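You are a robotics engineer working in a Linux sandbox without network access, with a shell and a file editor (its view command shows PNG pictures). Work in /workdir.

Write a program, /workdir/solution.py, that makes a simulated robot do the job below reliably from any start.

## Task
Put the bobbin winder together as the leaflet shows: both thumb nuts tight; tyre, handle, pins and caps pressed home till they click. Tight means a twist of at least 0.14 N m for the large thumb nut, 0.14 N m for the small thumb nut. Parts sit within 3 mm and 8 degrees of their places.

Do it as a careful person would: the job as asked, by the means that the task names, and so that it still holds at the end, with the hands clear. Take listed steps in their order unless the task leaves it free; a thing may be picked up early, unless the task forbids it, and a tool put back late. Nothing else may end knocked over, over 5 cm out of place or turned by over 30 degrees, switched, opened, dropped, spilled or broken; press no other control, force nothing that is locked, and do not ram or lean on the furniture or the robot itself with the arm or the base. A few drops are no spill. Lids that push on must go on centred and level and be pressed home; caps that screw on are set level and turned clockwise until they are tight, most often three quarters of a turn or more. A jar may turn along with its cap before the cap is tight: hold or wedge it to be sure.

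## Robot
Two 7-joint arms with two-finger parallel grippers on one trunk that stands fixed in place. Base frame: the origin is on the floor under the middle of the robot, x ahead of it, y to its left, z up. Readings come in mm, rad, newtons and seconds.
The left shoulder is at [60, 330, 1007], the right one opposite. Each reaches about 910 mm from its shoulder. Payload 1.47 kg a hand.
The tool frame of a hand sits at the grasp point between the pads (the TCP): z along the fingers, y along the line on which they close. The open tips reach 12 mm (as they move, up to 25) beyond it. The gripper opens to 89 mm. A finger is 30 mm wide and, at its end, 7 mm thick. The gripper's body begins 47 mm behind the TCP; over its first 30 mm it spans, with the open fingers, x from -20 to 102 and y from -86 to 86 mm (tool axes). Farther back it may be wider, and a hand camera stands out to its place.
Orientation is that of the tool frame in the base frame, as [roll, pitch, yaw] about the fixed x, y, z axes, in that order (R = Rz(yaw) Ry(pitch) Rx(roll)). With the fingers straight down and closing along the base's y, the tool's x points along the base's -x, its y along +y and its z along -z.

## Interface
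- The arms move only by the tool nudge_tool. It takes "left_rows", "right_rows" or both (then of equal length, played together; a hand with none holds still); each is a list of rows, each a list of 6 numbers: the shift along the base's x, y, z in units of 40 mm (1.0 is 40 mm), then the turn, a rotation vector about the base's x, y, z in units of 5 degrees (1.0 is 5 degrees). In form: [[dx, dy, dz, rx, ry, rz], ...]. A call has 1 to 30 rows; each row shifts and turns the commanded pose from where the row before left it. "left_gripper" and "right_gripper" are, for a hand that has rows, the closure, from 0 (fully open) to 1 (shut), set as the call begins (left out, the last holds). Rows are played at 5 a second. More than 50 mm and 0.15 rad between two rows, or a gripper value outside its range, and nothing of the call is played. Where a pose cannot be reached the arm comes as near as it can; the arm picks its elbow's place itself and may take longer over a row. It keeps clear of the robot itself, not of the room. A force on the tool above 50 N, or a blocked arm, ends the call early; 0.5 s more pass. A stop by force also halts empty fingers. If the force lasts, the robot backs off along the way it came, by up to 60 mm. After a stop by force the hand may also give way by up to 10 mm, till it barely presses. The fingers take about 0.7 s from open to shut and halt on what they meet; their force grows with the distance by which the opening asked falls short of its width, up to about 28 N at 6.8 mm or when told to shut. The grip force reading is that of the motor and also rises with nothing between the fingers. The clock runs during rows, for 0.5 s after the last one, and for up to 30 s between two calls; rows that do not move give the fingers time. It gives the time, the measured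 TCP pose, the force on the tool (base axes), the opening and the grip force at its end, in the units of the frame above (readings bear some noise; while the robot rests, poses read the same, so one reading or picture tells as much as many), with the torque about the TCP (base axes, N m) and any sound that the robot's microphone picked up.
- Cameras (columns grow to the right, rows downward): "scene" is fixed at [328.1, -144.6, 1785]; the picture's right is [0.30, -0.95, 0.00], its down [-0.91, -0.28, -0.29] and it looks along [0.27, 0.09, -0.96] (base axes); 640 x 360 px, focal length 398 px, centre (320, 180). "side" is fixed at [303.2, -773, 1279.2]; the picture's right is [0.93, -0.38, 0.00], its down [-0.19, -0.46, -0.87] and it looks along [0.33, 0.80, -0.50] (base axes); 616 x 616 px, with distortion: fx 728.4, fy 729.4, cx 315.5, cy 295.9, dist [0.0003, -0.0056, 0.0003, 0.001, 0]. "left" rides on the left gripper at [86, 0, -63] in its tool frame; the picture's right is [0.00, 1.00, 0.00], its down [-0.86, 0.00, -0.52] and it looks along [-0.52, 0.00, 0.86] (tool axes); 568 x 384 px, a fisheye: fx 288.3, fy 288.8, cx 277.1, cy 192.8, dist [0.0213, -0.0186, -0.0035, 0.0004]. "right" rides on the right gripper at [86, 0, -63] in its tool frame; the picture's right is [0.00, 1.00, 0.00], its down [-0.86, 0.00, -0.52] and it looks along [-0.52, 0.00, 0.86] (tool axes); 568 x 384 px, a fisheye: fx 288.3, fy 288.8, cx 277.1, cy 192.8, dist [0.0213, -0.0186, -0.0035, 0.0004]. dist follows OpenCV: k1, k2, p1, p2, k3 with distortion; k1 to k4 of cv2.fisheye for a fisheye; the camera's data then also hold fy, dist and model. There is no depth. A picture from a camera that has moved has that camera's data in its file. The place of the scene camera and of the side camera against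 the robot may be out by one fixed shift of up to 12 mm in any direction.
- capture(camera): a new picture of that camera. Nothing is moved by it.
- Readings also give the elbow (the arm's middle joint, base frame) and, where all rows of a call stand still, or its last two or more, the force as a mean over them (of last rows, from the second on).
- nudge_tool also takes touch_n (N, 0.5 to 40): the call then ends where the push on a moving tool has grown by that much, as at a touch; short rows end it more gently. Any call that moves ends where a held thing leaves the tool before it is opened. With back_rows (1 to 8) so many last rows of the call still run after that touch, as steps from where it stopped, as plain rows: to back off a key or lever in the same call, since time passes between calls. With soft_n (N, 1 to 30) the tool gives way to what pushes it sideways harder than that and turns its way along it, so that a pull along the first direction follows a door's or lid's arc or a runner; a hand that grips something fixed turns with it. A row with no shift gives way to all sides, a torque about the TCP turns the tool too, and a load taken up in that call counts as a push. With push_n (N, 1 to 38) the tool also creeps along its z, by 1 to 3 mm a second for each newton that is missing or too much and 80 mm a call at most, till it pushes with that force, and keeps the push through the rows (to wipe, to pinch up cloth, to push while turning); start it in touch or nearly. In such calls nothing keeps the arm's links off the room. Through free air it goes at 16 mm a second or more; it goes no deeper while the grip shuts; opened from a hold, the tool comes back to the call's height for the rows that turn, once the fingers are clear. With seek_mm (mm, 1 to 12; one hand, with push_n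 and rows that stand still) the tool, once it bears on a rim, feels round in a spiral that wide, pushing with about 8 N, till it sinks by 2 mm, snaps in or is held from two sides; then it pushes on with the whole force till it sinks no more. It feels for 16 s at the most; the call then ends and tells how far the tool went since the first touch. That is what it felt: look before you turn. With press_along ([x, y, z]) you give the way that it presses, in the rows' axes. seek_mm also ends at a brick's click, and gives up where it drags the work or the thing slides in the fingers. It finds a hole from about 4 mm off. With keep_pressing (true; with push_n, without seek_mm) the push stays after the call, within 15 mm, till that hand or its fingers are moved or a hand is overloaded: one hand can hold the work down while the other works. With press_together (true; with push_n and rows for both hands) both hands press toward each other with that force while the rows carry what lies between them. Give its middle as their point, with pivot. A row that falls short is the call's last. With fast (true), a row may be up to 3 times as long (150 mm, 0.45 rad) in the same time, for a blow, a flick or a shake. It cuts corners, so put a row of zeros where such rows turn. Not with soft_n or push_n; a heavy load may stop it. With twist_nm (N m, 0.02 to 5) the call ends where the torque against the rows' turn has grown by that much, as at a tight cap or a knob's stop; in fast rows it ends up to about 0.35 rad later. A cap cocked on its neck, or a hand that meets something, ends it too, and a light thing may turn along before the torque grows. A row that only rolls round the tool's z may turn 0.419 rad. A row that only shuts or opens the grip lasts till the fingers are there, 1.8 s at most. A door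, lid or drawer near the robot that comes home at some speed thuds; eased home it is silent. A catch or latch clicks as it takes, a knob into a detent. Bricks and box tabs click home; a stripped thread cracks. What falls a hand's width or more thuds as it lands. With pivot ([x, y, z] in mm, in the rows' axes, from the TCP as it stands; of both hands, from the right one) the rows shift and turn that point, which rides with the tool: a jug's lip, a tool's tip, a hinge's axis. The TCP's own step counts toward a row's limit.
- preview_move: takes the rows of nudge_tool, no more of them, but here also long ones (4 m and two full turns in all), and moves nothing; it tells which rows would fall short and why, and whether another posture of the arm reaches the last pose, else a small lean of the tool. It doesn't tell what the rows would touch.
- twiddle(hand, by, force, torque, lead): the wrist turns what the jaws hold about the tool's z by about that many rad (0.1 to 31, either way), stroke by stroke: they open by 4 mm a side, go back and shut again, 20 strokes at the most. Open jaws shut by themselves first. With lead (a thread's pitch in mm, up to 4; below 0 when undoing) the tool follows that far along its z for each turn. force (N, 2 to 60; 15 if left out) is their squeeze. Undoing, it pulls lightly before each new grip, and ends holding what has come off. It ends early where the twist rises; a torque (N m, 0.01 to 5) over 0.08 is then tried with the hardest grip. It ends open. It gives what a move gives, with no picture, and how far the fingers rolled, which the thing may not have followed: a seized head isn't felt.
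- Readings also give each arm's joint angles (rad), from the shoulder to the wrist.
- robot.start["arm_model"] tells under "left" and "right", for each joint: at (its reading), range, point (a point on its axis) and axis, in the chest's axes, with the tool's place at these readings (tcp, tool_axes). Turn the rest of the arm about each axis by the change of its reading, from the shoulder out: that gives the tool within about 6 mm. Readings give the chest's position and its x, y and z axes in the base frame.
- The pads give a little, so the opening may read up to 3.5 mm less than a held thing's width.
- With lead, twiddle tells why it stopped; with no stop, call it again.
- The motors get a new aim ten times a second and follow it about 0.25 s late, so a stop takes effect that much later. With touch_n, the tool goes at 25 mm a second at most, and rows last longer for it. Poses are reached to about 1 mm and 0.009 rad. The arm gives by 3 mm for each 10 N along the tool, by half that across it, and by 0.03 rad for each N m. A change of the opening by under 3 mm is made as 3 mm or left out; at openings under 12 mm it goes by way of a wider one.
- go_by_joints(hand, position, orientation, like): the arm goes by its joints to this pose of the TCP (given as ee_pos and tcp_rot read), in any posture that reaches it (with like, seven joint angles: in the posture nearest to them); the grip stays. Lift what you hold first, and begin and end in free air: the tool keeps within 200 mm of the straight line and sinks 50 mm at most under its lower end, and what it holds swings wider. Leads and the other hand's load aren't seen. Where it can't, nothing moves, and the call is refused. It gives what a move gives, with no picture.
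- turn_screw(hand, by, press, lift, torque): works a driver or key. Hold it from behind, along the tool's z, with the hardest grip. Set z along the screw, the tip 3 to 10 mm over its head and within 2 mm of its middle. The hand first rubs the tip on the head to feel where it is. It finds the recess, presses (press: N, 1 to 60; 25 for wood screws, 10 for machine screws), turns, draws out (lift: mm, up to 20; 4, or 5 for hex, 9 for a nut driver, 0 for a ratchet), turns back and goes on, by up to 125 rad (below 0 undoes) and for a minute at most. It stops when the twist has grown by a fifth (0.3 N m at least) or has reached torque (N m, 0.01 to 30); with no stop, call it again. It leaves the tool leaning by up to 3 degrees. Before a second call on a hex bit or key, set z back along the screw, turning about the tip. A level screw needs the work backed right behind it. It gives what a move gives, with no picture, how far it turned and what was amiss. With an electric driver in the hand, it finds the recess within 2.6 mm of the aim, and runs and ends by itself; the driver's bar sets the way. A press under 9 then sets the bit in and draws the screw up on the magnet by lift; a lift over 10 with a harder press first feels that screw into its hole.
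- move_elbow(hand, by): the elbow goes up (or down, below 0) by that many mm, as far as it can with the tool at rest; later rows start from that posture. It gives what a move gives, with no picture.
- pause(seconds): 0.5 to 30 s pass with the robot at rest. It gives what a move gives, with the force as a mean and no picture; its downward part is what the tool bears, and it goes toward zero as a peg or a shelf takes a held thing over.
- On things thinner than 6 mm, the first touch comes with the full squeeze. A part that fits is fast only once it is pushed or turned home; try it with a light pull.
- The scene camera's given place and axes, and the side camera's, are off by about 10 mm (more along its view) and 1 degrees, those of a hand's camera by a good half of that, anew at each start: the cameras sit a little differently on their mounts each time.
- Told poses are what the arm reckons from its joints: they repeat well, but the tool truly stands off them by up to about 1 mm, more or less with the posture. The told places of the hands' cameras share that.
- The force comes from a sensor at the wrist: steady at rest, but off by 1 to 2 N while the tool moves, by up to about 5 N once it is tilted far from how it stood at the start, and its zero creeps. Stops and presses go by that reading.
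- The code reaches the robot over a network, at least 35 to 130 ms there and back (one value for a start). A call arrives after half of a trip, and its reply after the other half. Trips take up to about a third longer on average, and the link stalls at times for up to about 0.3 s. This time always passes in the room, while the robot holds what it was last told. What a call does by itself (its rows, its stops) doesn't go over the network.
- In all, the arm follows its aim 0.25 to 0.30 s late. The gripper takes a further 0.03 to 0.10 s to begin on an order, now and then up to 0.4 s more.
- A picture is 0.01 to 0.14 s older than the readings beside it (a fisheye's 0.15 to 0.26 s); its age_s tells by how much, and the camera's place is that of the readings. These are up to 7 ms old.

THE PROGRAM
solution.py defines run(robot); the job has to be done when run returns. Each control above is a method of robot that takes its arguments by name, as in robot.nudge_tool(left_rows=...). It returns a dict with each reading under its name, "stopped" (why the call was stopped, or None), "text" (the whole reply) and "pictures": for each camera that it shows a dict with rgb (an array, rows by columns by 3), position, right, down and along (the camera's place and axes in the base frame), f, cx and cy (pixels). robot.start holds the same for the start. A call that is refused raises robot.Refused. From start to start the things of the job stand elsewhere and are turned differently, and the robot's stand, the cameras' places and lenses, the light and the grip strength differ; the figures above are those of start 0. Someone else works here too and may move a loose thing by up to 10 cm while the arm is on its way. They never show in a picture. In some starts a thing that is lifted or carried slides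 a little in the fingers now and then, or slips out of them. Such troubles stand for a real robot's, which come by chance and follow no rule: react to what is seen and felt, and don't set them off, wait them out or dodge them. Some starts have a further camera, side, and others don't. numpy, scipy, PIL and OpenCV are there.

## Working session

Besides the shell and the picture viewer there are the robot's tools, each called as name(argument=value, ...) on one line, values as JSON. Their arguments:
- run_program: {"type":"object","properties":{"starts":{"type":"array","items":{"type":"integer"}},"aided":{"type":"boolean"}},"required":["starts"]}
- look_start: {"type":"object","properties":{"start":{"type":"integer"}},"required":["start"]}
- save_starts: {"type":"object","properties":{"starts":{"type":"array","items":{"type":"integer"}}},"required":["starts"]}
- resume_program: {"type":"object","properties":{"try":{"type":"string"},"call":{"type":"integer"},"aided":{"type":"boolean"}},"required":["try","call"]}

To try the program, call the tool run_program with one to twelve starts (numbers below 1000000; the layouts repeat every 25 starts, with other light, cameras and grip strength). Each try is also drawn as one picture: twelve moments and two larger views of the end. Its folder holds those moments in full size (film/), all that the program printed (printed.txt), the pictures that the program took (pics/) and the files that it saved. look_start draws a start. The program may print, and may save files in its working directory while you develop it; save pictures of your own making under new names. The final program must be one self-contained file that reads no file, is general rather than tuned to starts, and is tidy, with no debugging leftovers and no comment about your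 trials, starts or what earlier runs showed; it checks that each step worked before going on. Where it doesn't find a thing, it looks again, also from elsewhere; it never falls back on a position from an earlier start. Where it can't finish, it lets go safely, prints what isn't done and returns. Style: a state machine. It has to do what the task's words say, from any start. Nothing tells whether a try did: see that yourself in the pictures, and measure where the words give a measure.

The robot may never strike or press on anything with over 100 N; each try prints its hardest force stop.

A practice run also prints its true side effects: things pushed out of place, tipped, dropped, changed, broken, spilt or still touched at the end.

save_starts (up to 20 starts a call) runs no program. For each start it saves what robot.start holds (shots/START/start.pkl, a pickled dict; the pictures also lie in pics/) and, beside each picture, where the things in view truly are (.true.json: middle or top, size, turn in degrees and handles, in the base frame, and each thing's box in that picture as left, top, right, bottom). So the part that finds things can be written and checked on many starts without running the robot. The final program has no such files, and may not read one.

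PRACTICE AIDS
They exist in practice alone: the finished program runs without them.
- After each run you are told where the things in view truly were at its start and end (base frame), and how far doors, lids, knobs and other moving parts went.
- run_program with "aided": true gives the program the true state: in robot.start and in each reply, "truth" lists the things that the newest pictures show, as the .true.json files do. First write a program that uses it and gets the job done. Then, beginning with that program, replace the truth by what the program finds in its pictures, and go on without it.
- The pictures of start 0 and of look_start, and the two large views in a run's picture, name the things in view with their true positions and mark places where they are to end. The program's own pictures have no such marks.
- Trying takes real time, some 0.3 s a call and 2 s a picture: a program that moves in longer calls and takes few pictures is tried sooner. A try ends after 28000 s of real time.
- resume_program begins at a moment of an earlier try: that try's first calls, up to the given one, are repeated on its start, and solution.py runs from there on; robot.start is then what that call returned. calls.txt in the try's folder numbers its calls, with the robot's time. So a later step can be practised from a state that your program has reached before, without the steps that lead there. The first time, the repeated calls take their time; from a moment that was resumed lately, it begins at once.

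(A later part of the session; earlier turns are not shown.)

```bash
cd /workdir && ls -la . src dev runs && wc -l src/* dev/*.py && cat src/s10_geom.py src/s20_shape.py
```

```text
.:
total 36
drwxr-xr-x  8 agent agent 4096 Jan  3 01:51 .
drwxr-xr-x 22 root  root  4096 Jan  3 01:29 ..
drwxr-xr-x  3 agent agent 4096 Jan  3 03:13 dev
drwxr-xr-x  2 agent agent 4096 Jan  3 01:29 pics
drwxr-xr-x 23 agent agent 4096 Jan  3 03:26 runs
drwxr-xr-x 14 agent agent 4096 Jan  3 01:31 shots
-rw-r--r--  1 agent agent  480 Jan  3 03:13 solution.py
drwxr-xr-x  3 agent agent 4096 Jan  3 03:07 src
drwxr-xr-x  3 agent agent 4096 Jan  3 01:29 start0

dev:
total 124
drwxr-xr-x 3 agent agent 4096 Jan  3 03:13 .
drwxr-xr-x 8 agent agent 4096 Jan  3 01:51 ..
drwxr-xr-x 2 agent agent 4096 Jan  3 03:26 __pycache__
-rw-r--r-- 1 agent agent 3462 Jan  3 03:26 aid.py
-rw-r--r-- 1 agent agent 2556 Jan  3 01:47 ba0.py
-rw-r--r-- 1 agent agent  735 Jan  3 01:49 ba1.py
-rw-r--r-- 1 agent agent 2646 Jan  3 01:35 base0.py
-rw-r--r-- 1 agent agent 1589 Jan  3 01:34 cam0.py
-rw-r--r-- 1 agent agent 2149 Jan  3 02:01 collect.py
-rw-r--r-- 1 agent agent  975 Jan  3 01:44 crops.py
-rw-r--r-- 1 agent agent  462 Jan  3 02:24 data.py
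-rw-r--r-- 1 agent agent 1857 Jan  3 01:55 dims.py
-rw-r--r-- 1 agent agent 2360 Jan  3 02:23 dims2.py
-rw-r--r-- 1 agent agent 1729 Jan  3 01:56 draw.py
-rw-r--r-- 1 agent agent 1624 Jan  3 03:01 e1.py
-rw-r--r-- 1 agent agent 2237 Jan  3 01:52 ex.py
-rw-r--r-- 1 agent agent 1189 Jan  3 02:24 feat.py
-rw-r--r-- 1 agent agent  815 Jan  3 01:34 kin0.py
-rw-r--r-- 1 agent agent 7529 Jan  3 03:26 lab.py
-rw-r--r-- 1 agent agent  803 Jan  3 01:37 mont.py
-rw-r--r-- 1 agent agent  978 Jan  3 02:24 ortho.py
-rw-r--r-- 1 agent agent 1340 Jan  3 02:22 prof.py
-rw-r--r-- 1 agent agent 2596 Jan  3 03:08 room0.pkl
-rw-r--r-- 1 agent agent 2596 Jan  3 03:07 room4.pkl
-rw-r--r-- 1 agent agent 2372 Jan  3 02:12 sides.py
-rwxr-xr-x 1 agent agent   60 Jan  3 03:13 sum.sh
-rw-r--r-- 1 agent agent  293 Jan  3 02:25 t1.py
-rw-r--r-- 1 agent agent 2011 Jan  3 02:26 t2.py
-rw-r--r-- 1 agent agent 1750 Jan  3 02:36 t3.py
-rw-r--r-- 1 agent agent 1457 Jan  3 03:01 t4.py

runs:
total 92
drwxr-xr-x 23 agent agent 4096 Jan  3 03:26 .
drwxr-xr-x  8 agent agent 4096 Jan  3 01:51 ..
drwxr-xr-x  4 agent agent 4096 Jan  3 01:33 002_start0
drwxr-xr-x  4 agent agent 4096 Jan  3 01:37 003_start0
drwxr-xr-x  4 agent agent 4096 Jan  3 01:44 004_start0
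drwxr-xr-x  4 agent agent 4096 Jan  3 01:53 005_start0
drwxr-xr-x  4 agent agent 4096 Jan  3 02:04 006_start0
drwxr-xr-x  4 agent agent 4096 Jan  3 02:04 006_start1
drwxr-xr-x  4 agent agent 4096 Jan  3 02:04 006_start2
drwxr-xr-x  4 agent agent 4096 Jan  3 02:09 007_start10
drwxr-xr-x  4 agent agent 4096 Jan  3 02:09 007_start11
drwxr-xr-x  4 agent agent 4096 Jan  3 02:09 007_start3
drwxr-xr-x  4 agent agent 4096 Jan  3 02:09 007_start4
drwxr-xr-x  4 agent agent 4096 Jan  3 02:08 007_start5
drwxr-xr-x  4 agent agent 4096 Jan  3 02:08 007_start6
drwxr-xr-x  4 agent agent 4096 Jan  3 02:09 007_start7
drwxr-xr-x  4 agent agent 4096 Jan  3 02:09 007_start8
drwxr-xr-x  4 agent agent 4096 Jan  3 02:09 007_start9
drwxr-xr-x  4 agent agent 4096 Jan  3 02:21 008_start4
drwxr-xr-x  4 agent agent 4096 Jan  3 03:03 009_start4
drwxr-xr-x  4 agent agent 4096 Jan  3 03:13 010_start4
drwxr-xr-x  4 agent agent 4096 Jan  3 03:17 011_start4
drwxr-xr-x  4 agent agent 4096 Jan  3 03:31 012_start4

src:
total 84
drwxr-xr-x 3 agent agent  4096 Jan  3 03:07 .
drwxr-xr-x 8 agent agent  4096 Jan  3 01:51 ..
drwxr-xr-x 2 agent agent  4096 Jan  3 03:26 __pycache__
-rw-r--r-- 1 agent agent  2927 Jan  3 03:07 s10_geom.py
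-rw-r--r-- 1 agent agent  5548 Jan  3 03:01 s20_shape.py
-rw-r--r-- 1 agent agent  5231 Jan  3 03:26 s25_parts.py
-rw-r--r-- 1 agent agent 10043 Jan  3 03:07 s30_view.py
-rw-r--r-- 1 agent agent  6813 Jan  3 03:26 s35_base.py
-rw-r--r-- 1 agent agent  4759 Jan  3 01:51 s40_kin.py
-rw-r--r-- 1 agent agent  7003 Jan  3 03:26 s45_room.py
-rw-r--r-- 1 agent agent  6035 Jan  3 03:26 s60_arm.py
-rw-r--r-- 1 agent agent  7291 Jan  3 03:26 s70_plan.py
      0 src/__pycache__
    110 src/s10_geom.py
    107 src/s20_shape.py
    113 src/s25_parts.py
    198 src/s30_view.py
    144 src/s35_base.py
     99 src/s40_kin.py
    158 src/s45_room.py
    132 src/s60_arm.py
    160 src/s70_plan.py
     44 dev/aid.py
     41 dev/ba0.py
     12 dev/ba1.py
     44 dev/base0.py
     32 dev/cam0.py
     38 dev/collect.py
     15 dev/crops.py
      9 dev/data.py
     29 dev/dims.py
     35 dev/dims2.py
     25 dev/draw.py
     27 dev/e1.py
     33 dev/ex.py
     17 dev/feat.py
     16 dev/kin0.py
     94 dev/lab.py
     15 dev/mont.py
     17 dev/ortho.py
     17 dev/prof.py
     44 dev/sides.py
      5 dev/t1.py
     26 dev/t2.py
     26 dev/t3.py
     20 dev/t4.py
   1902 totalwc: src/__pycache__: Is a directory
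```

```bash
cd /workdir && cat src/s25_parts.py src/s30_view.py
```

```text
from s20_shape import *
# ----------------------------------------------------------------------------
# The kit
# ----------------------------------------------------------------------------


@dataclass(eq=False)
class Kind:
    """A kind of part: its shape, the stretch of its height that may be gripped, and its colours."""

    name: str
    shape: Shape
    band: tuple
    colours: tuple
    reversible: bool = False
    push_face: tuple = None     # height of the face that is pressed, and the opening of the jaws for it


def mirrored(half, height):
    """A profile whose upper half mirrors this lower half."""
    return Shape(half + [(r, height - z) for r, z in reversed(half)])


def rod(radius, height, chamfer):
    return Shape([(0, 0), (radius, 0), (radius, height - chamfer), (radius - chamfer, height), (0, height)])


def tube(bore, radius, height):
    return mirrored([(bore, 0), (radius, 0)], height)


SPACER = Kind('spacer', tube(4.3, 9.9, 10), (0.7, 9.3), ('brass',), True)
SPINDLE = Kind('bobbin spindle', Shape([(4.4, 0), (13, 0), (13, 2), (10, 2), (10, 19.7), (8.5, 21.2), (2.4, 21.2),
                                        (2.4, 42.2), (1.7, 43), (0, 43), (0, 17), (4.4, 17)]), (4, 19.7), ('steel',))
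TYRE = Kind('rubber tyre', mirrored([(10.1, 0), (13.8, 0), (15, 2.2)], 9), (2.2, 6.8), ('orange',), True, (9, 22))
WHEEL = Kind('drive wheel', Shape([(4.2, 0), (44, 0), (45, 1), (45, 10), (44, 11), (14.8, 11), (14.8, 23), (4.2, 23)]),
             (13, 23), ('red',))
LARGE_NUT = Kind('large thumb nut', Shape([(3.8, 0), (8, 0), (8, 4), (12.9, 4), (12.9, 14), (3.8, 14)]),
                 (4, 14), ('steel',))
HANDLE = Kind('crank handle', Shape([(2.8, 0), (8, 0), (8, 13.5), (9, 26), (8, 33), (4, 36), (0, 36), (0, 15),
                                     (2.8, 15)]), (17, 31), ('wood',), False, (36, 0))
DISC = Kind('tension disc', Shape([(3.6, 0), (13, 0), (13, 2.4), (6, 5), (3.6, 5)]), (0, 2.4), ('steel',))
SPRING = Kind('tension spring', tube(4.7, 6.3, 12), (0, 12), ('dark',), True)
SMALL_NUT = Kind('small thumb nut', Shape([(3.1, 0), (7, 0), (7, 3.3), (10.8, 3.3), (10.8, 13), (3.1, 13)]),
                 (3.3, 13), ('brass',))
SPOOL_PIN = Kind('spool pin', Shape([(0, 0), (1.8, 0), (2.5, 0.8), (2.5, 12), (11, 12), (11, 22), (2.5, 22),
                                     (2.5, 78), (1.7, 79), (0, 79)]), (12, 22), ('steel',), False, (22, 9))
GUIDE = Kind('thread guide', Shape([(0, 0), (1.5, 0), (2.2, 0.8), (2.2, 11.7), (7, 11.7), (7, 26.7), (2.8, 29.2),
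                                    (2.8, 33.7), (4, 33.7), (7, 36.2), (4.8, 40.2), (7, 44.2), (4.5, 47.7),
                                    (0, 47.7)]), (11.7, 26.7), ('brass', 'cream'), False, (47.7, 0))
FELT = Kind('felt pad', tube(3.9, 16.8, 4), (0, 4), ('green',), True)
BOBBIN = Kind('brass bobbin', mirrored([(2.9, 0), (10, 0), (10, 0.8), (3.7, 0.8)], 12), (0, 12), ('brass',), True)
SPOOL = Kind('cotton spool', mirrored([(3.4, 0), (14.1, 0), (14.1, 3.2), (13.1, 3.2)], 43), (28, 43),
             ('cream', 'brass'), True)
BOBBIN_CAP = Kind('bobbin cap', Shape([(2.6, 0), (8, 0), (8, 11.7), (5, 15), (0, 15), (0, 10), (2.6, 10)]),
                  (0, 11.7), ('blue',), False, (15, 0))
SPOOL_CAP = Kind('spool cap', Shape([(2.6, 0), (13.1, 0), (13.1, 10.4), (0, 10.4), (0, 8), (2.6, 8)]),
                 (0, 10.4), ('cream',), False, (10.4, 0))

CRANK_PIN = rod(2.5, 15, 0.7)
CRANK_RADIUS = 33.0
WHEEL_FACE = 11.0

# What stands on the base, in the frame of its top.
WHEEL_POST, SPINDLE_POST, TENSION_POST = (0.0, -60.0), (0.1, 0.6), (-32.0, 58.0)
GUIDE_SOCKET, SPOOL_SOCKET = (40.0, 40.0), (30.0, 92.0)
FIXTURES = {
    WHEEL_POST: rod(4, 47.2, 1.2),
    SPINDLE_POST: rod(4, 25.6, 1.2),
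    TENSION_POST: Shape([(0, 0), (8.8, 0), (8.8, 10), (3, 10), (3, 42.4), (2.1, 43.4), (0, 43.4)]),
    GUIDE_SOCKET: Shape([(2.6, 0), (7, 0), (7, 11.6), (6.4, 12.2), (2.6, 12.2)]),
    SPOOL_SOCKET: Shape([(3.1, 0), (9, 0), (9, 11.5), (8.4, 12.1), (3.1, 12.1)]),
}


class Finish(Enum):
    REST = auto()
    CLICK = auto()
    SCREW = auto()


@dataclass(eq=False)
class Step:
    """Where a part goes: the heights of its foot over the base as it first meets its place, and when it is home."""

    kind: Kind
    post: tuple
    entry: float
    seat: float
    finish: Finish = Finish.REST


LEAFLET = (
    Step(SPACER, SPINDLE_POST, 25.6, 0),
    Step(SPACER, WHEEL_POST, 47.2, 0),
    Step(SPINDLE, SPINDLE_POST, 25.6, 10),
    Step(TYRE, SPINDLE_POST, 31.2, 12, Finish.CLICK),
    Step(WHEEL, WHEEL_POST, 47.2, 10),
    Step(LARGE_NUT, WHEEL_POST, 47.2, 33, Finish.SCREW),
    Step(HANDLE, None, 36, 21, Finish.CLICK),
    Step(DISC, TENSION_POST, 43.4, 10),
    Step(DISC, TENSION_POST, 43.4, 15),
    Step(SPRING, TENSION_POST, 43.4, 20),
    Step(SMALL_NUT, TENSION_POST, 43.4, 32, Finish.SCREW),
    Step(SPOOL_PIN, SPOOL_SOCKET, 12.1, 0, Finish.CLICK),
    Step(GUIDE, GUIDE_SOCKET, 12.2, 0.5, Finish.CLICK),
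    Step(FELT, SPOOL_SOCKET, 79, 22),
    Step(BOBBIN, SPINDLE_POST, 53, 31.2),
    Step(SPOOL, SPOOL_SOCKET, 79, 26),
    Step(BOBBIN_CAP, SPINDLE_POST, 53, 43.2, Finish.CLICK),
    Step(SPOOL_CAP, SPOOL_SOCKET, 79, 69, Finish.CLICK),
)
KINDS = tuple(dict.fromkeys(step.kind for step in LEAFLET))
from s25_parts import *
# ----------------------------------------------------------------------------
# Pictures
# ----------------------------------------------------------------------------

OPEN = 88.8


def tip_reach(width):
    """How far the finger tips reach beyond the TCP at this opening (the fingers swing on 55 mm links)."""
    return float(np.sqrt(55.0 ** 2 - (35.465 - (OPEN - width) / 2) ** 2) - 30.0)


def box_corners(x, y, z):
    return np.array(list(itertools.product(x, y, z)), float)


def sample(image, uv):
    """The image at these pixel places (an array of at least two dimensions, then 2)."""
    uv = uv.astype(np.float32)
    flat = uv.reshape(-1, uv.shape[-2], 2)
    values = cv2.remap(image, flat[..., 0], flat[..., 1], cv2.INTER_LINEAR)
    return values.reshape(uv.shape[:-1] + image.shape[2:])


class View:
    """A picture with its camera's model; for a hand's camera also with the tool's pose and opening."""

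    def __init__(self, picture, tool=None, width=OPEN):
        self.rgb = np.ascontiguousarray(picture['rgb'])
        left, _, right = np.linalg.svd(np.array([picture['right'], picture['down'], picture['along']], float).T)
        self.told = self.eye = Pose(np.array(picture['position'], float), left @ right)
        self.focal = np.array([picture['f'], picture.get('fy', picture['f'])])
        self.centre = np.array([picture['cx'], picture['cy']])
        self.fisheye = picture.get('model') == 'fisheye'
        self.dist = np.array(picture['dist'][:4]) if self.fisheye else np.zeros(4)
        self.tool, self.width = tool, width
        self.mask = None

    def correct(self, mount):
        """Applies the camera's true seat: a shift and a rotation vector in its own axes."""
        self.eye = self.told @ Pose(mount[:3], turn(mount[3:]))
        self.mask = None
        return self

    def _bend(self, theta):
        t = theta * theta
        return 1 + t * (self.dist[0] + t * (self.dist[1] + t * (self.dist[2] + t * self.dist[3])))

    def project(self, points, eye=None):
        x = (eye or self.eye).into(points)
        if not self.fisheye:
            return x[..., :2] / np.maximum(x[..., 2:], 1e-3) * self.focal + self.centre
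        aside = np.hypot(x[..., 0], x[..., 1]) + 1e-9
        theta = np.minimum(np.arctan2(aside, x[..., 2]), 1.4)
        return x[..., :2] * (theta * self._bend(theta) / aside)[..., None] * self.focal + self.centre

    def usable(self):
        """Where the picture shows the room: inside the lens's circle and beside the fingers."""
        if self.mask is None:
            self.mask = np.zeros(self.rgb.shape[:2], np.uint8)
            self.mask[2:-2, 2:-2] = 255
            if self.fisheye:
                rows, cols = np.indices(self.mask.shape)
                self.mask[np.hypot(cols - self.centre[0], rows - self.centre[1]) > 1.02 * self.focal[0]] = 0
            if self.tool is not None:
                for block in self._finger_blocks():
                    points = np.concatenate([(block + other) / 2 for other in block])
                    hull = cv2.convexHull(np.round(self.project(self.tool.out(points))).astype(np.int32))
                    cv2.fillConvexPoly(self.mask, hull, 0)
        return self.mask

    def _finger_blocks(self):
        tip, inner = tip_reach(self.width), self.width / 2
        for side in (1, -1):
            yield box_corners((-17, 17), side * (inner + np.array([-0.5, 8.5])), (tip - 42, tip + 0.5))
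            yield box_corners((-14, 14), side * (inner + np.array([0, 14])), (tip - 42, tip - 5))
            yield box_corners((-19, 19), side * (inner + np.array([-1, 22])), (tip - 65, tip - 37))
            yield box_corners((-19, 19), side * (inner + np.array([-3, 45])), (tip - 75, tip - 48))

    def shows(self, points):
        uv = self.project(points)
        return sample(self.usable(), uv[None])[0] == 255


class Patch:
    """An undistorted cut-out of a view round a place, with the strength of its edges."""

    def __init__(self, view, centre, half):
        self.view, self.eye = view, view.eye.p
        distance = norm(centre - self.eye)
        self.scale = float(np.clip(0.85 * distance / view.focal[0], 0.3, 1.0))
        self.focal = distance / self.scale
        along = unit(centre - self.eye)
        right = unit(cross(view.eye.rot[:, 1], along))
        self.axes = np.array([right, cross(along, right), along])
        self.middle = int(half / self.scale)
        grid = (np.arange(2 * self.middle + 1) - self.middle) / self.focal
        rays = along + grid[None, :, None] * right + grid[:, None, None] * self.axes[1]
        uv = view.project(self.eye + rays).astype(np.float32)
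        self.rgb = cv2.remap(view.rgb, uv[..., 0], uv[..., 1], cv2.INTER_CUBIC, borderMode=cv2.BORDER_REPLICATE)
        self.valid = cv2.erode(sample(view.usable(), uv), np.ones((3, 3), np.uint8))
        soft = cv2.GaussianBlur(self.rgb.astype(np.float32), (0, 0), 0.9)
        tone = np.log(soft + 25)
        tone += 0.6 * (tone - tone.mean(2, keepdims=True))
        gx, gy = (cv2.Sobel(tone, cv2.CV_32F, *order, scale=0.125) for order in ((1, 0), (0, 1)))
        self.tensor = np.dstack([(gx * gx).mean(2), (gx * gy).mean(2), (gy * gy).mean(2)])

    def project(self, points):
        x = (points - self.eye) @ self.axes.T
        return x[..., :2] / x[..., 2:] * self.focal + self.middle

    def trace(self, points, tangents):
        """Pixel places and normals of edge points, and how a shift of each moves it along its normal (mm/mm)."""
        x = (points - self.eye) @ self.axes.T
        flat = x[:, :2] / x[:, 2:]
        t = tangents @ self.axes.T
        along = unit(t[:, :2] - flat * t[:, 2:])
        normals = np.c_[-along[:, 1], along[:, 0]]
        gain = np.c_[normals, -(normals * flat).sum(1)] @ self.axes * (self.focal * self.scale / x[:, 2:])
        return flat * self.focal + self.middle, normals, gain

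    @staticmethod
    def strength(tensor, nx, ny):
        """Contrast across an edge with this normal, less that along it."""
        normal = tensor[..., 0] * nx * nx + 2 * tensor[..., 1] * nx * ny + tensor[..., 2] * ny * ny
        tangent = tensor[..., 0] + tensor[..., 2] - normal
        return np.maximum(np.sqrt(np.maximum(normal, 0)) - 0.8 * np.sqrt(np.maximum(tangent, 0)), 0)

    @staticmethod
    def belief(strength):
        """From 0 for grain to 1 for a clear edge."""
        return strength ** 2 / (strength ** 2 + 0.035 ** 2)

    def nearest_edges(self, uv, normals, reach):
        """Offset (mm along the normal) of the best edge within reach of each point, and the belief in it."""
        steps = np.arange(-int(reach / self.scale) - 2, int(reach / self.scale) + 2.1, 0.7)
        steps -= steps.mean()
        line = sample(self.tensor, uv[:, None] + normals[:, None] * steps[:, None])
        value = self.strength(line, normals[:, :1], normals[:, 1:])
        before, here, after = value[:, :-2], value[:, 1:-1], value[:, 2:]
        offset = (steps[1:-1] + 0.35 * (before - after) / np.minimum(before - 2 * here + after, -1e-9)) * self.scale
        belief = np.where((here >= before) & (here > after), self.belief(here), 0)
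        best = (belief * here ** 0.3 * np.exp(-np.minimum((offset / reach) ** 2 * 1.5, 30))).argmax(1)
        rows = np.arange(len(uv))
        return np.clip(offset[rows, best], -2 * reach, 2 * reach), belief[rows, best]


# ----------------------------------------------------------------------------
# Fitting a shape to the edges in some patches
# ----------------------------------------------------------------------------


@dataclass
class Fit:
    centre: np.ndarray
    axis: np.ndarray
    match: float = 0.0      # share of the expected outline that the pictures show
    evidence: float = 0.0   # length of outline found, less a charge for what is missing


def edge_terms(shape, patches, centre, axis, reach):
    """For every usable outline point: offset to the edge, belief, weight, and gains for a shift and a turn."""
    columns = []
    for patch in patches:
        points, tangents, weights = shape.edges(centre, axis, patch.eye)
        uv, normals, gain = patch.trace(points, tangents)
        offset, belief = patch.nearest_edges(uv, normals, reach)
        weights = weights * (sample(patch.valid, uv[None])[0] == 255)
        slack = np.full(len(uv), max(0.75 * patch.scale, 0.35))
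        columns.append((offset, belief, weights, slack, np.c_[gain, cross(points - centre, gain)]))
    return [np.concatenate(column) for column in zip(*columns)]


def judge(shape, patches, centre, axis):
    offset, belief, weights, slack, _ = edge_terms(shape, patches, centre, axis, 1.0)
    found = weights @ (belief * np.exp(-0.5 * (offset / slack) ** 2))
    return Fit(centre, axis, found / (weights.sum() + 10), (found - 0.3 * weights.sum()) / len(patches))


def refine(shape, patches, start, reaches=(2.5, 1.8, 1.2, 1.0, 0.8), spread=(4.0, 4.0, 4.0), lean=15.0, frame=None):
    """Draws the shape onto the nearest edges. spread (mm, in the frame's axes) and lean tell how sure the start is."""
    centre, axis = start.centre, start.axis
    frame = np.eye(3) if frame is None else frame
    for reach in reaches:
        offset, belief, weights, slack, gain = edge_terms(shape, patches, centre, axis, reach)
        sides = np.array(across(axis))
        rows = np.c_[gain[:, :3], gain[:, 3:] @ sides.T]
        prior = np.zeros((5, 5))
        prior[:3, :3] = frame @ np.diag(np.array(spread) ** -2.0) @ frame.T
        prior[3:, 3:] = np.eye(2) / np.radians(lean) ** 2
        back = np.r_[start.centre - centre, sides @ cross(axis, start.axis)]
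        step = np.zeros(5)
        for _ in range(3):
            trust = 0.3 * weights * belief / slack ** 2 / (1 + ((offset - rows @ step) / (0.45 * reach)) ** 2) ** 2
            step = np.linalg.solve(rows.T * trust @ rows + prior, rows.T @ (trust * offset) + prior @ back)
        centre, axis = centre + step[:3], unit(axis + cross(step[3:] @ sides, axis))
    return judge(shape, patches, centre, axis)
```

```bash
cd /workdir && cat src/s10_geom.py src/s20_shape.py src/s35_base.py src/s40_kin.py
```

```text
import itertools
from dataclasses import dataclass, field
from enum import Enum, auto
from functools import cache, cached_property

import cv2
import numpy as np
from scipy import ndimage
from scipy.optimize import least_squares, linear_sum_assignment
from scipy.spatial.transform import Rotation

# ----------------------------------------------------------------------------
# Geometry (mm and degrees, unless a name says otherwise)
# ----------------------------------------------------------------------------

UP = np.array([0.0, 0.0, 1.0])


def norm(v):
    return float(np.linalg.norm(v))


def unit(v):
    v = np.asarray(v, float)
    return v / (np.linalg.norm(v, axis=-1, keepdims=True) + 1e-12)


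def cross(a, b):
    return np.stack([a[..., 1] * b[..., 2] - a[..., 2] * b[..., 1],
                     a[..., 2] * b[..., 0] - a[..., 0] * b[..., 2],
                     a[..., 0] * b[..., 1] - a[..., 1] * b[..., 0]], -1)


def sind(a):
    return np.sin(np.radians(a))


def cosd(a):
    return np.cos(np.radians(a))


def angle(a, b):
    return float(np.degrees(np.arctan2(norm(cross(a, b)), a @ b)))


def heading(v):
    return float(np.degrees(np.arctan2(v[1], v[0])))


def level(azimuth):
    """The level unit vector with this heading."""
    return np.array([cosd(azimuth), sind(azimuth), 0.0])


def wrap(a):
    return (a + 180.0) % 360.0 - 180.0


def turn(rotvec):
    return cv2.Rodrigues(np.radians(np.asarray(rotvec, float)))[0]


def turn_between(a, b):
    """The shortest rotation that carries direction a onto direction b."""
    axis = cross(a, b)
    if norm(axis) < 1e-9:
        axis = across(a)[0]
    return turn(unit(axis) * angle(a, b))


def rotvec_of(rot):
    return Rotation.from_matrix(rot).as_rotvec(degrees=True)


def across(axis):
    """Two unit vectors that are square to the axis and to each other."""
    first = unit(cross(UP if abs(axis[2]) < 0.9 else level(90), axis))
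    return first, cross(axis, first)


def hand_frame(azimuth, lean, roll=0.0):
    """Tool axes with the fingers leaning toward the azimuth and the camera on top."""
    return turn([0, 0, azimuth]) @ turn([0, -lean, 0]) @ turn([0, 0, roll]) @ np.diag([1.0, -1.0, -1.0])


@dataclass
class Pose:
    p: np.ndarray
    rot: np.ndarray

    def out(self, local):
        return np.asarray(local) @ self.rot.T + self.p

    def into(self, world):
        return (np.asarray(world) - self.p) @ self.rot

    def __matmul__(self, other):
        return Pose(self.out(other.p), self.rot @ other.rot)

    def inverse(self):
        return Pose(-self.p @ self.rot, self.rot.T)

    def shifted(self, by):
        return Pose(self.p + by, self.rot)

    def turned(self, rot, about):
        return Pose(about + rot @ (self.p - about), rot @ self.rot)

    def toward(self, other, share):
        return Pose(self.p + share * (other.p - self.p), turn(share * rotvec_of(other.rot @ self.rot.T)) @ self.rot)
from s10_geom import *
# ----------------------------------------------------------------------------
# Turned shapes
# ----------------------------------------------------------------------------


class Shape:
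    """A turned body, given by its profile: (radius, height) corners from the foot's bore outward, up and back in.

    Points in the shape's own frame have z along its axis and their origin at half its height.
    """

    CELL = 0.1

    def __init__(self, profile):
        corners = np.array(profile, float)
        self.height = corners[:, 1].max()
        self.radius = corners[:, 0].max()
        self.size = float(np.hypot(self.radius, self.height / 2))
        self.corners = corners - [0, self.height / 2]
        self.next = np.roll(self.corners, -1, 0)
        side = self.next - self.corners
        self.length = np.linalg.norm(side, axis=1)
        self.normal = np.c_[side[:, 1], -side[:, 0]] / self.length[:, None]
        self.real = np.maximum(self.corners[:, 0], self.next[:, 0]) > 0
        grid = np.zeros((int(self.height / self.CELL) + 5, int(self.radius / self.CELL) + 5), np.uint8)
        cv2.fillPoly(grid, [np.round(corners / self.CELL + [0, 2]).astype(np.int32)], 1)
        self.solid = cv2.erode(grid, np.ones((3, 3), np.uint8)) > 0
        self.outlines = {}

    def seen(self, points, eye):
        """Which of these points on the surface the body does not hide from the eye."""
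        steps = np.r_[0.4, np.arange(0.8, 2 * self.size, 0.8)]
        path = points[:, None] + unit(eye - points)[:, None] * steps[:, None]
        col = np.minimum(np.hypot(path[..., 0], path[..., 1]) / self.CELL, self.solid.shape[1] - 1).astype(int)
        row = np.clip((path[..., 2] + self.height / 2) / self.CELL + 2.5, 0, self.solid.shape[0] - 1).astype(int)
        return ~self.solid[row, col].any(1)

    def outline(self, polar, distance):
        """Points, tangents and weights of the edges that an eye in the x-z plane sees."""
        key = (int(round(polar / 3)), int(round(np.log(distance) / 0.2)))
        if key not in self.outlines:
            eye = np.exp(0.2 * key[1]) * np.array([sind(3 * key[0] + 0.1), 0, cosd(3 * key[0] + 0.1)])
            pieces = [*self._rims(eye), *self._flanks(eye)]
            points, tangents, weights = (np.concatenate(column) for column in zip(*pieces))
            keep = weights > 0
            keep[keep] = self.seen(points[keep], eye)
            self.outlines[key] = points[keep], tangents[keep], weights[keep]
        return self.outlines[key]

    def _rims(self, eye):
        for i, (r, z) in enumerate(self.corners):
            if r == 0:
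                continue
            count = int(np.clip(2.2 * r, 10, 48))
            a = (np.arange(count) + 0.5) * 2 * np.pi / count
            radial = np.c_[np.cos(a), np.sin(a), np.zeros(count)]
            points, tangents = radial * r + z * UP, cross(UP, radial)
            sight = unit(eye - points)
            before, after = self.normal[i - 1], self.normal[i]
            facing = [((radial * n[0] + n[1] * UP) * sight).sum(1) > 0 for n in (before, after)]
            convex = before[0] * after[1] - before[1] * after[0] > 0
            crease = 0.5 * (before @ after < cosd(30))
            weight = np.where(facing[0] != facing[1], 1.0 * convex, crease * facing[0])
            yield points, tangents, weight * np.linalg.norm(cross(tangents, sight), axis=1) * 2 * np.pi * r / count

    def _flanks(self, eye):
        for a, b, n, length in zip(self.corners, self.next, self.normal, self.length):
            if n[0] < 0.2 or length < 1.2:
                continue
            cosine = (n @ a - n[1] * eye[2]) / (n[0] * eye[0])
            if abs(cosine) < 1:
                count = int(np.ceil(length / 2.8))
                rz = a + (b - a) * ((np.arange(count) + 0.5) / count)[:, None]
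                for sign in (1, -1):
                    plane = np.array([[cosine, sign * np.sqrt(1 - cosine ** 2), 0], UP])
                    points, tangents = rz @ plane, np.tile((b - a) / length @ plane, (count, 1))
                    shown = np.linalg.norm(cross(tangents, unit(eye - points)), axis=1)
                    yield points, tangents, shown * length / count

    def edges(self, centre, axis, eye):
        """The outline in the base frame."""
        sight = eye - centre
        first = unit(sight - (sight @ axis) * axis + 1e-6)
        frame = np.array([first, cross(axis, first), axis])
        points, tangents, weights = self.outline(angle(sight, axis), norm(sight))
        return centre + points @ frame, tangents @ frame, weights

    def depth(self, axis):
        """How far the lowest point lies under the middle."""
        slope = np.sqrt(max(1 - axis[2] ** 2, 0))
        return float((self.corners[:, 0] * slope - self.corners[:, 1] * axis[2]).max())

    @cached_property
    def skin(self):
        """Points all over the surface, close enough for a millimetre grid."""
        rings = []
        for a, b, length in zip(self.corners[self.real], self.next[self.real], self.length[self.real]):
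            for r, z in np.linspace(a, b, int(np.ceil(length / 0.7)), endpoint=False):
                around = np.linspace(0, 2 * np.pi, int(2 * np.pi * r / 0.7) + 1, endpoint=False)
                rings.append(np.c_[r * np.cos(around), r * np.sin(around), np.full(len(around), z)])
        return np.concatenate(rings)


def place(points, centre, axis):
    """Points of a shape's own frame in the base frame."""
    return centre + points @ np.array([*across(axis), axis])
from s30_view import *
# ----------------------------------------------------------------------------
# The winder's base: its gold line tells where a camera is
# ----------------------------------------------------------------------------

BASE_HALF = np.array([60.0, 120.0])
BASE_THICK = 16.0
LINE_HALF = np.array([53.8, 113.73])


def gold_line():
    """Points along the straight stretches of the line, and their tangents, in the frame of the base's top."""
    points, tangents = [], []
    for axis, count in ((0, 22), (1, 46)):
        along = np.eye(3)[axis]
        for side in (1, -1):
            spots = np.linspace(-1, 1, count)[:, None] * (LINE_HALF[axis] - 9) * along
            points.append(spots + side * LINE_HALF[1 - axis] * np.eye(3)[1 - axis])
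            tangents.append(np.tile(along, (count, 1)))
    return np.concatenate(points), np.concatenate(tangents)


LINE_POINTS, LINE_TANGENTS = gold_line()


def goldness(rgb):
    tone = np.log(rgb.astype(np.float32) + 25)
    return tone[..., 0] + tone[..., 1] - 1.5 * tone[..., 2]


def ground_grid(x_range, y_range, z, cell):
    """Points of a level grid; rows run along x, columns along y."""
    x, y = np.arange(*x_range, cell), np.arange(*y_range, cell)
    return np.stack(np.broadcast_arrays(x[:, None], y[None, :], float(z)), -1)


def search_base(views, z):
    """A rough pose of the base's top from the line in these views, and how well the line stands out there."""
    cell = 2.0
    grid = ground_grid((350, 1000), (-500, 500), z, cell)
    votes, dark, count = (np.zeros(grid.shape[:2], np.float32) for _ in range(3))
    for view in views:
        uv = view.project(grid)
        usable = sample(view.usable(), uv) == 255
        gold = cv2.GaussianBlur(goldness(view.rgb), (0, 0), 0.7)
        ridge = cv2.morphologyEx(gold, cv2.MORPH_TOPHAT, np.ones((7, 7), np.uint8))
        votes += np.clip(sample(cv2.dilate(ridge, np.ones((3, 3), np.uint8)), uv) - 0.12, 0, 0.35) * usable
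        colour = sample(cv2.blur(view.rgb, (5, 5)), uv).astype(np.float32) + 10
        dark += (np.ptp(colour, axis=2) < 0.17 * colour.max(2)) * (colour.max(2) < 150) * usable
        count += usable
    votes = cv2.GaussianBlur(votes / np.maximum(count, 1), (0, 0), 1.2)
    dark /= np.maximum(count, 1)
    middle = int(135 / cell)
    best = (-np.inf, None)
    for yaw in range(-90, 90, 2):
        masks = np.zeros((2, 2 * middle + 1, 2 * middle + 1), np.float32)
        corners = np.array([[1, 1], [1, -1], [-1, -1], [-1, 1]]) * LINE_HALF
        for mask, size, thickness in ((masks[0], 1.0, 1), (masks[1], 0.85, -1)):
            outline = (corners * size @ turn([0, 0, yaw])[:2, :2].T)[:, ::-1] / cell + middle
            cv2.drawContours(mask, [np.round(outline).astype(np.int32)], 0, 1.0, thickness)
            mask /= mask.sum()
        score = cv2.filter2D(votes, -1, masks[0] - masks[1]) * cv2.filter2D(dark + 0.1, -1, masks[1])
        spot = np.unravel_index(score.argmax(), score.shape)
        if score[spot] > best[0]:
            best = (score[spot], Pose(grid[spot], turn([0, 0, yaw])))
    return best[1], best[0]


def trace_line(view, base, reach, eye=None):
    """Finds the line near where it is expected: which points were found, their pixel places and normals."""
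    points = base.out(LINE_POINTS)
    uv = view.project(points, eye)
    along = unit(view.project(points + LINE_TANGENTS @ base.rot.T, eye) - uv)
    normals = np.c_[-along[:, 1], along[:, 0]]
    steps = np.arange(-reach - 4, reach + 4.1, 0.5)
    lines = uv[:, None] + normals[:, None] * steps[:, None]
    gold = goldness(view.rgb)
    value = sum(sample(gold, lines + shift * along[:, None]) for shift in (-2, 0, 2)) / 3
    value = ndimage.gaussian_filter1d(value, 1.5, axis=1)
    ridge = value[:, 8:-8] - np.maximum(value[:, :-16], value[:, 16:])
    rows, peak = np.arange(len(uv)), ridge.argmax(1) + 8
    before, here, after = (value[rows, peak + k] for k in (-1, 0, 1))
    fine = np.clip(0.5 * (before - after) / np.minimum(before - 2 * here + after, -1e-9), -1, 1)
    found = uv + normals * (steps[peak] + 0.5 * fine)[:, None]
    good = (ridge.max(1) > 0.13) & (sample(view.usable(), found[None])[0] == 255)
    return good, found[good], normals[good]


def line_misses(view, base, eye, traced):
    good, found, normals = traced
    return ((view.project(base.out(LINE_POINTS[good]), eye) - found) * normals).sum(1)


def base_in_view(view, base, reaches=(9, 4, 2), sure=(1.5, 0.25)):
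    """The base's pose as this one view sees it, and on how many points of the line that rests."""
    shift, pivot = np.zeros(6), view.eye.p

    def moved(x):
        return base.turned(turn(x[3:]), pivot).shifted(x[:3])

    misses = np.zeros(0)
    for reach in reaches:
        traced = trace_line(view, moved(shift), reach)
        softness = 0.1 * reach
        shift = least_squares(lambda x: np.r_[line_misses(view, moved(x), view.eye, traced) / softness,
                                              x / np.repeat(sure, 3)], shift, loss='cauchy', max_nfev=12).x
        misses = line_misses(view, moved(shift), view.eye, traced)
    return moved(shift), int((np.abs(misses) < 0.4).sum())


def calibrate(views, base, height=None):
    """The camera's seat on its hand and the base's pose, from views in which the line is seen from many sides.

    The views alone tell the base's height poorly, so it may be given as it was felt.
    """
    def unpack(x):
        return Pose(x[:3], turn(x[3:6])), Pose(x[6:9], turn([0, 0, x[9]]))

    x = np.r_[np.zeros(6), base.p, heading(base.rot[:, 0])]
    for reach in (22, 12, 6, 4):
        seat, base = unpack(x)
        traced = [trace_line(view, base, reach, view.told @ seat) for view in views]

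        def misses(y):
            seat, base = unpack(y)
            lines = [line_misses(view, base, view.told @ seat, line) for view, line in zip(views, traced)]
            return np.r_[np.concatenate(lines) / max(0.15 * reach, 0.8), y[:3] / 6, y[3:6] / 0.7]

        x = least_squares(misses, x, loss='cauchy', max_nfev=15).x
    base = unpack(x)[1]
    seen = [base_in_view(view.correct(x[:6]), base, (4, 2, 2), (4, 1.5)) for view in views]
    pairs = [(view, pose.inverse() @ view.eye) for view, (pose, count) in zip(views, seen) if count > 45]

    def gaps(y):
        seat, base = unpack(y)
        rows = [y[:3] / 6, y[3:6] / 0.7, [0 if height is None else (y[8] - height) / 0.1]]
        for view, eye in pairs:
            told, true = view.told @ seat, base @ eye
            rows += [(told.p - true.p) / 0.4, rotvec_of(told.rot @ true.rot.T) / 0.1]
        return np.concatenate(rows)

    answer = least_squares(gaps, x, loss='soft_l1', f_scale=2.0)
    trusted = len(pairs) >= 4 and np.median(np.abs(answer.fun)) < 1.6
    return answer.x[:6], unpack(answer.x)[1], trusted
from s10_geom import *
# ----------------------------------------------------------------------------
# The arm's joints
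# ----------------------------------------------------------------------------


def spin(angles, axis):
    """Rotation matrices about the y (1) or z (2) axis, for angles in rad."""
    angles = np.asarray(angles, float)
    i, j = (2, 0) if axis == 1 else (0, 1)
    rot = np.zeros(angles.shape + (3, 3))
    rot[..., axis, axis] = 1
    rot[..., i, i] = rot[..., j, j] = np.cos(angles)
    rot[..., j, i] = np.sin(angles)
    rot[..., i, j] = -np.sin(angles)
    return rot


class Kinematics:
    """Forward and closed-form inverse kinematics of one arm."""

    UPPER = np.array([52.5, 0.0, 293.0])
    FORE = np.array([-77.5, 0.0, 342.5])
    HAND = np.array([-76.0, 0.0, 246.8])
    TOOL = np.diag([-1.0, -1.0, 1.0])
    SPAN = 640.0

    def __init__(self, model, chest):
        self.shoulder = np.array(model['point'][0]) + chest
        self.sense = np.array([np.sign(model['axis'][0][2]), 1.0] * 4)[:7]
        self.limits = np.array(model['range'])

    def azimuth(self, point):
        return heading(point - self.shoulder)

    def stretch(self, p, rot):
        """How far the wrist has to be from the shoulder at least."""
        z = rot[..., 2]
        back = p - self.HAND[2] * z - self.shoulder
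        along = (back * z).sum(-1)
        aside = np.sqrt(np.maximum((back * back).sum(-1) - along ** 2, 0))
        return np.hypot(along, aside + self.HAND[0])

    def forward(self, q):
        """The tool's pose, the elbow and the wrist."""
        a = q * self.sense
        rot = spin(a[0], 2) @ spin(a[1], 1) @ spin(a[2], 2)
        elbow = self.shoulder + rot @ self.UPPER
        rot = rot @ spin(a[3], 1)
        wrist = elbow + rot @ self.FORE
        rot = rot @ spin(a[4], 2) @ spin(a[5], 1)
        return Pose(wrist + rot @ self.HAND, rot @ spin(a[6], 2) @ self.TOOL), elbow, wrist

    def postures(self, pose):
        """Joint angles that reach the pose, with their elbows and wrists."""
        a7 = np.tile(np.radians(np.arange(-166.0, 167.0, 2.0)), 2)
        side = np.repeat([1.0, -1.0], len(a7) // 2)
        r6 = pose.rot @ self.TOOL @ spin(-a7, 2)
        reach = pose.p - r6 @ self.HAND - self.shoulder
        far = np.linalg.norm(reach, axis=1)
        upper, fore = norm(self.UPPER), norm(self.FORE)
        bend = np.arccos(np.clip((far ** 2 - upper ** 2 - fore ** 2) / (2 * upper * fore), -1, 1))
        a4 = bend + np.arctan2(self.UPPER[0], self.UPPER[2]) - np.arctan2(self.FORE[0], self.FORE[2])
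        r4 = spin(a4, 1)
        local = unit(self.UPPER + r4 @ self.FORE)
        local_y = np.broadcast_to(level(90), local.shape)
        local_frame = np.stack([local, local_y, cross(local, local_y)], -1)
        forearm = np.einsum('nij,ni->nj', local_frame, r4[:, :, 2])
        out = unit(reach)
        left = unit(cross(UP, out))
        high = cross(out, left)
        axis6 = r6[:, :, 1]
        c, s = (axis6 * high).sum(1) * forearm[:, 2], -(axis6 * left).sum(1) * forearm[:, 2]
        ratio = -(axis6 * out).sum(1) * forearm[:, 0] / (np.hypot(c, s) + 1e-9)
        swivel = np.arctan2(s, c) + side * np.arccos(np.clip(ratio, -1, 1))
        y = left * np.cos(swivel)[:, None] + high * np.sin(swivel)[:, None]
        r3 = np.stack([out, y, cross(out, y)], -1) @ local_frame.transpose(0, 2, 1)
        wrist = (r3 @ r4).transpose(0, 2, 1) @ r6
        a5 = np.arctan2(-wrist[:, 0, 1], wrist[:, 1, 1])
        a6 = np.arctan2(-wrist[:, 2, 0], wrist[:, 2, 2])
        flip = np.where((r3[:, :2, 2] * out[:, :2]).sum(1) < 0, -1.0, 1.0)
        a1 = np.arctan2(flip * r3[:, 1, 2], flip * r3[:, 0, 2])
        a2 = flip * np.arccos(np.clip(r3[:, 2, 2], -1, 1))
        a3 = np.arctan2(flip * r3[:, 2, 1], -flip * r3[:, 2, 0])
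        q = np.stack([a1, a2, a3, a4, a5, a6, a7], 1) * self.sense
        good = (far < self.SPAN + 6) & (np.abs(ratio) <= 1)
        good &= ((q > self.limits[:, 0] + 0.15) & (q < self.limits[:, 1] - 0.15)).all(1)
        return q[good], (self.shoulder + r3 @ self.UPPER)[good], (self.shoulder + reach)[good], swivel[good]

    def posture(self, pose, floor):
        """The most comfortable posture (elbow up, wrist above the floor) and its strain, or None."""
        q, elbow, wrist, swivel = self.postures(pose)
        if not len(q):
            return None, np.inf
        strain = (wrap(np.degrees(swivel)) / 50) ** 2 + (q[:, 4] / 1.6) ** 2
        strain += (np.maximum(np.abs(q[:, 6]) - 2.2, 0) / 0.5) ** 2 + (np.maximum(0.8 - q[:, 3], 0) / 0.25) ** 2
        strain += 100 * (np.minimum(elbow[:, 2] - 60, wrist[:, 2]) < floor)
        best = int(strain.argmin())
        return (q[best], strain[best]) if strain[best] < 8 else (None, np.inf)
```

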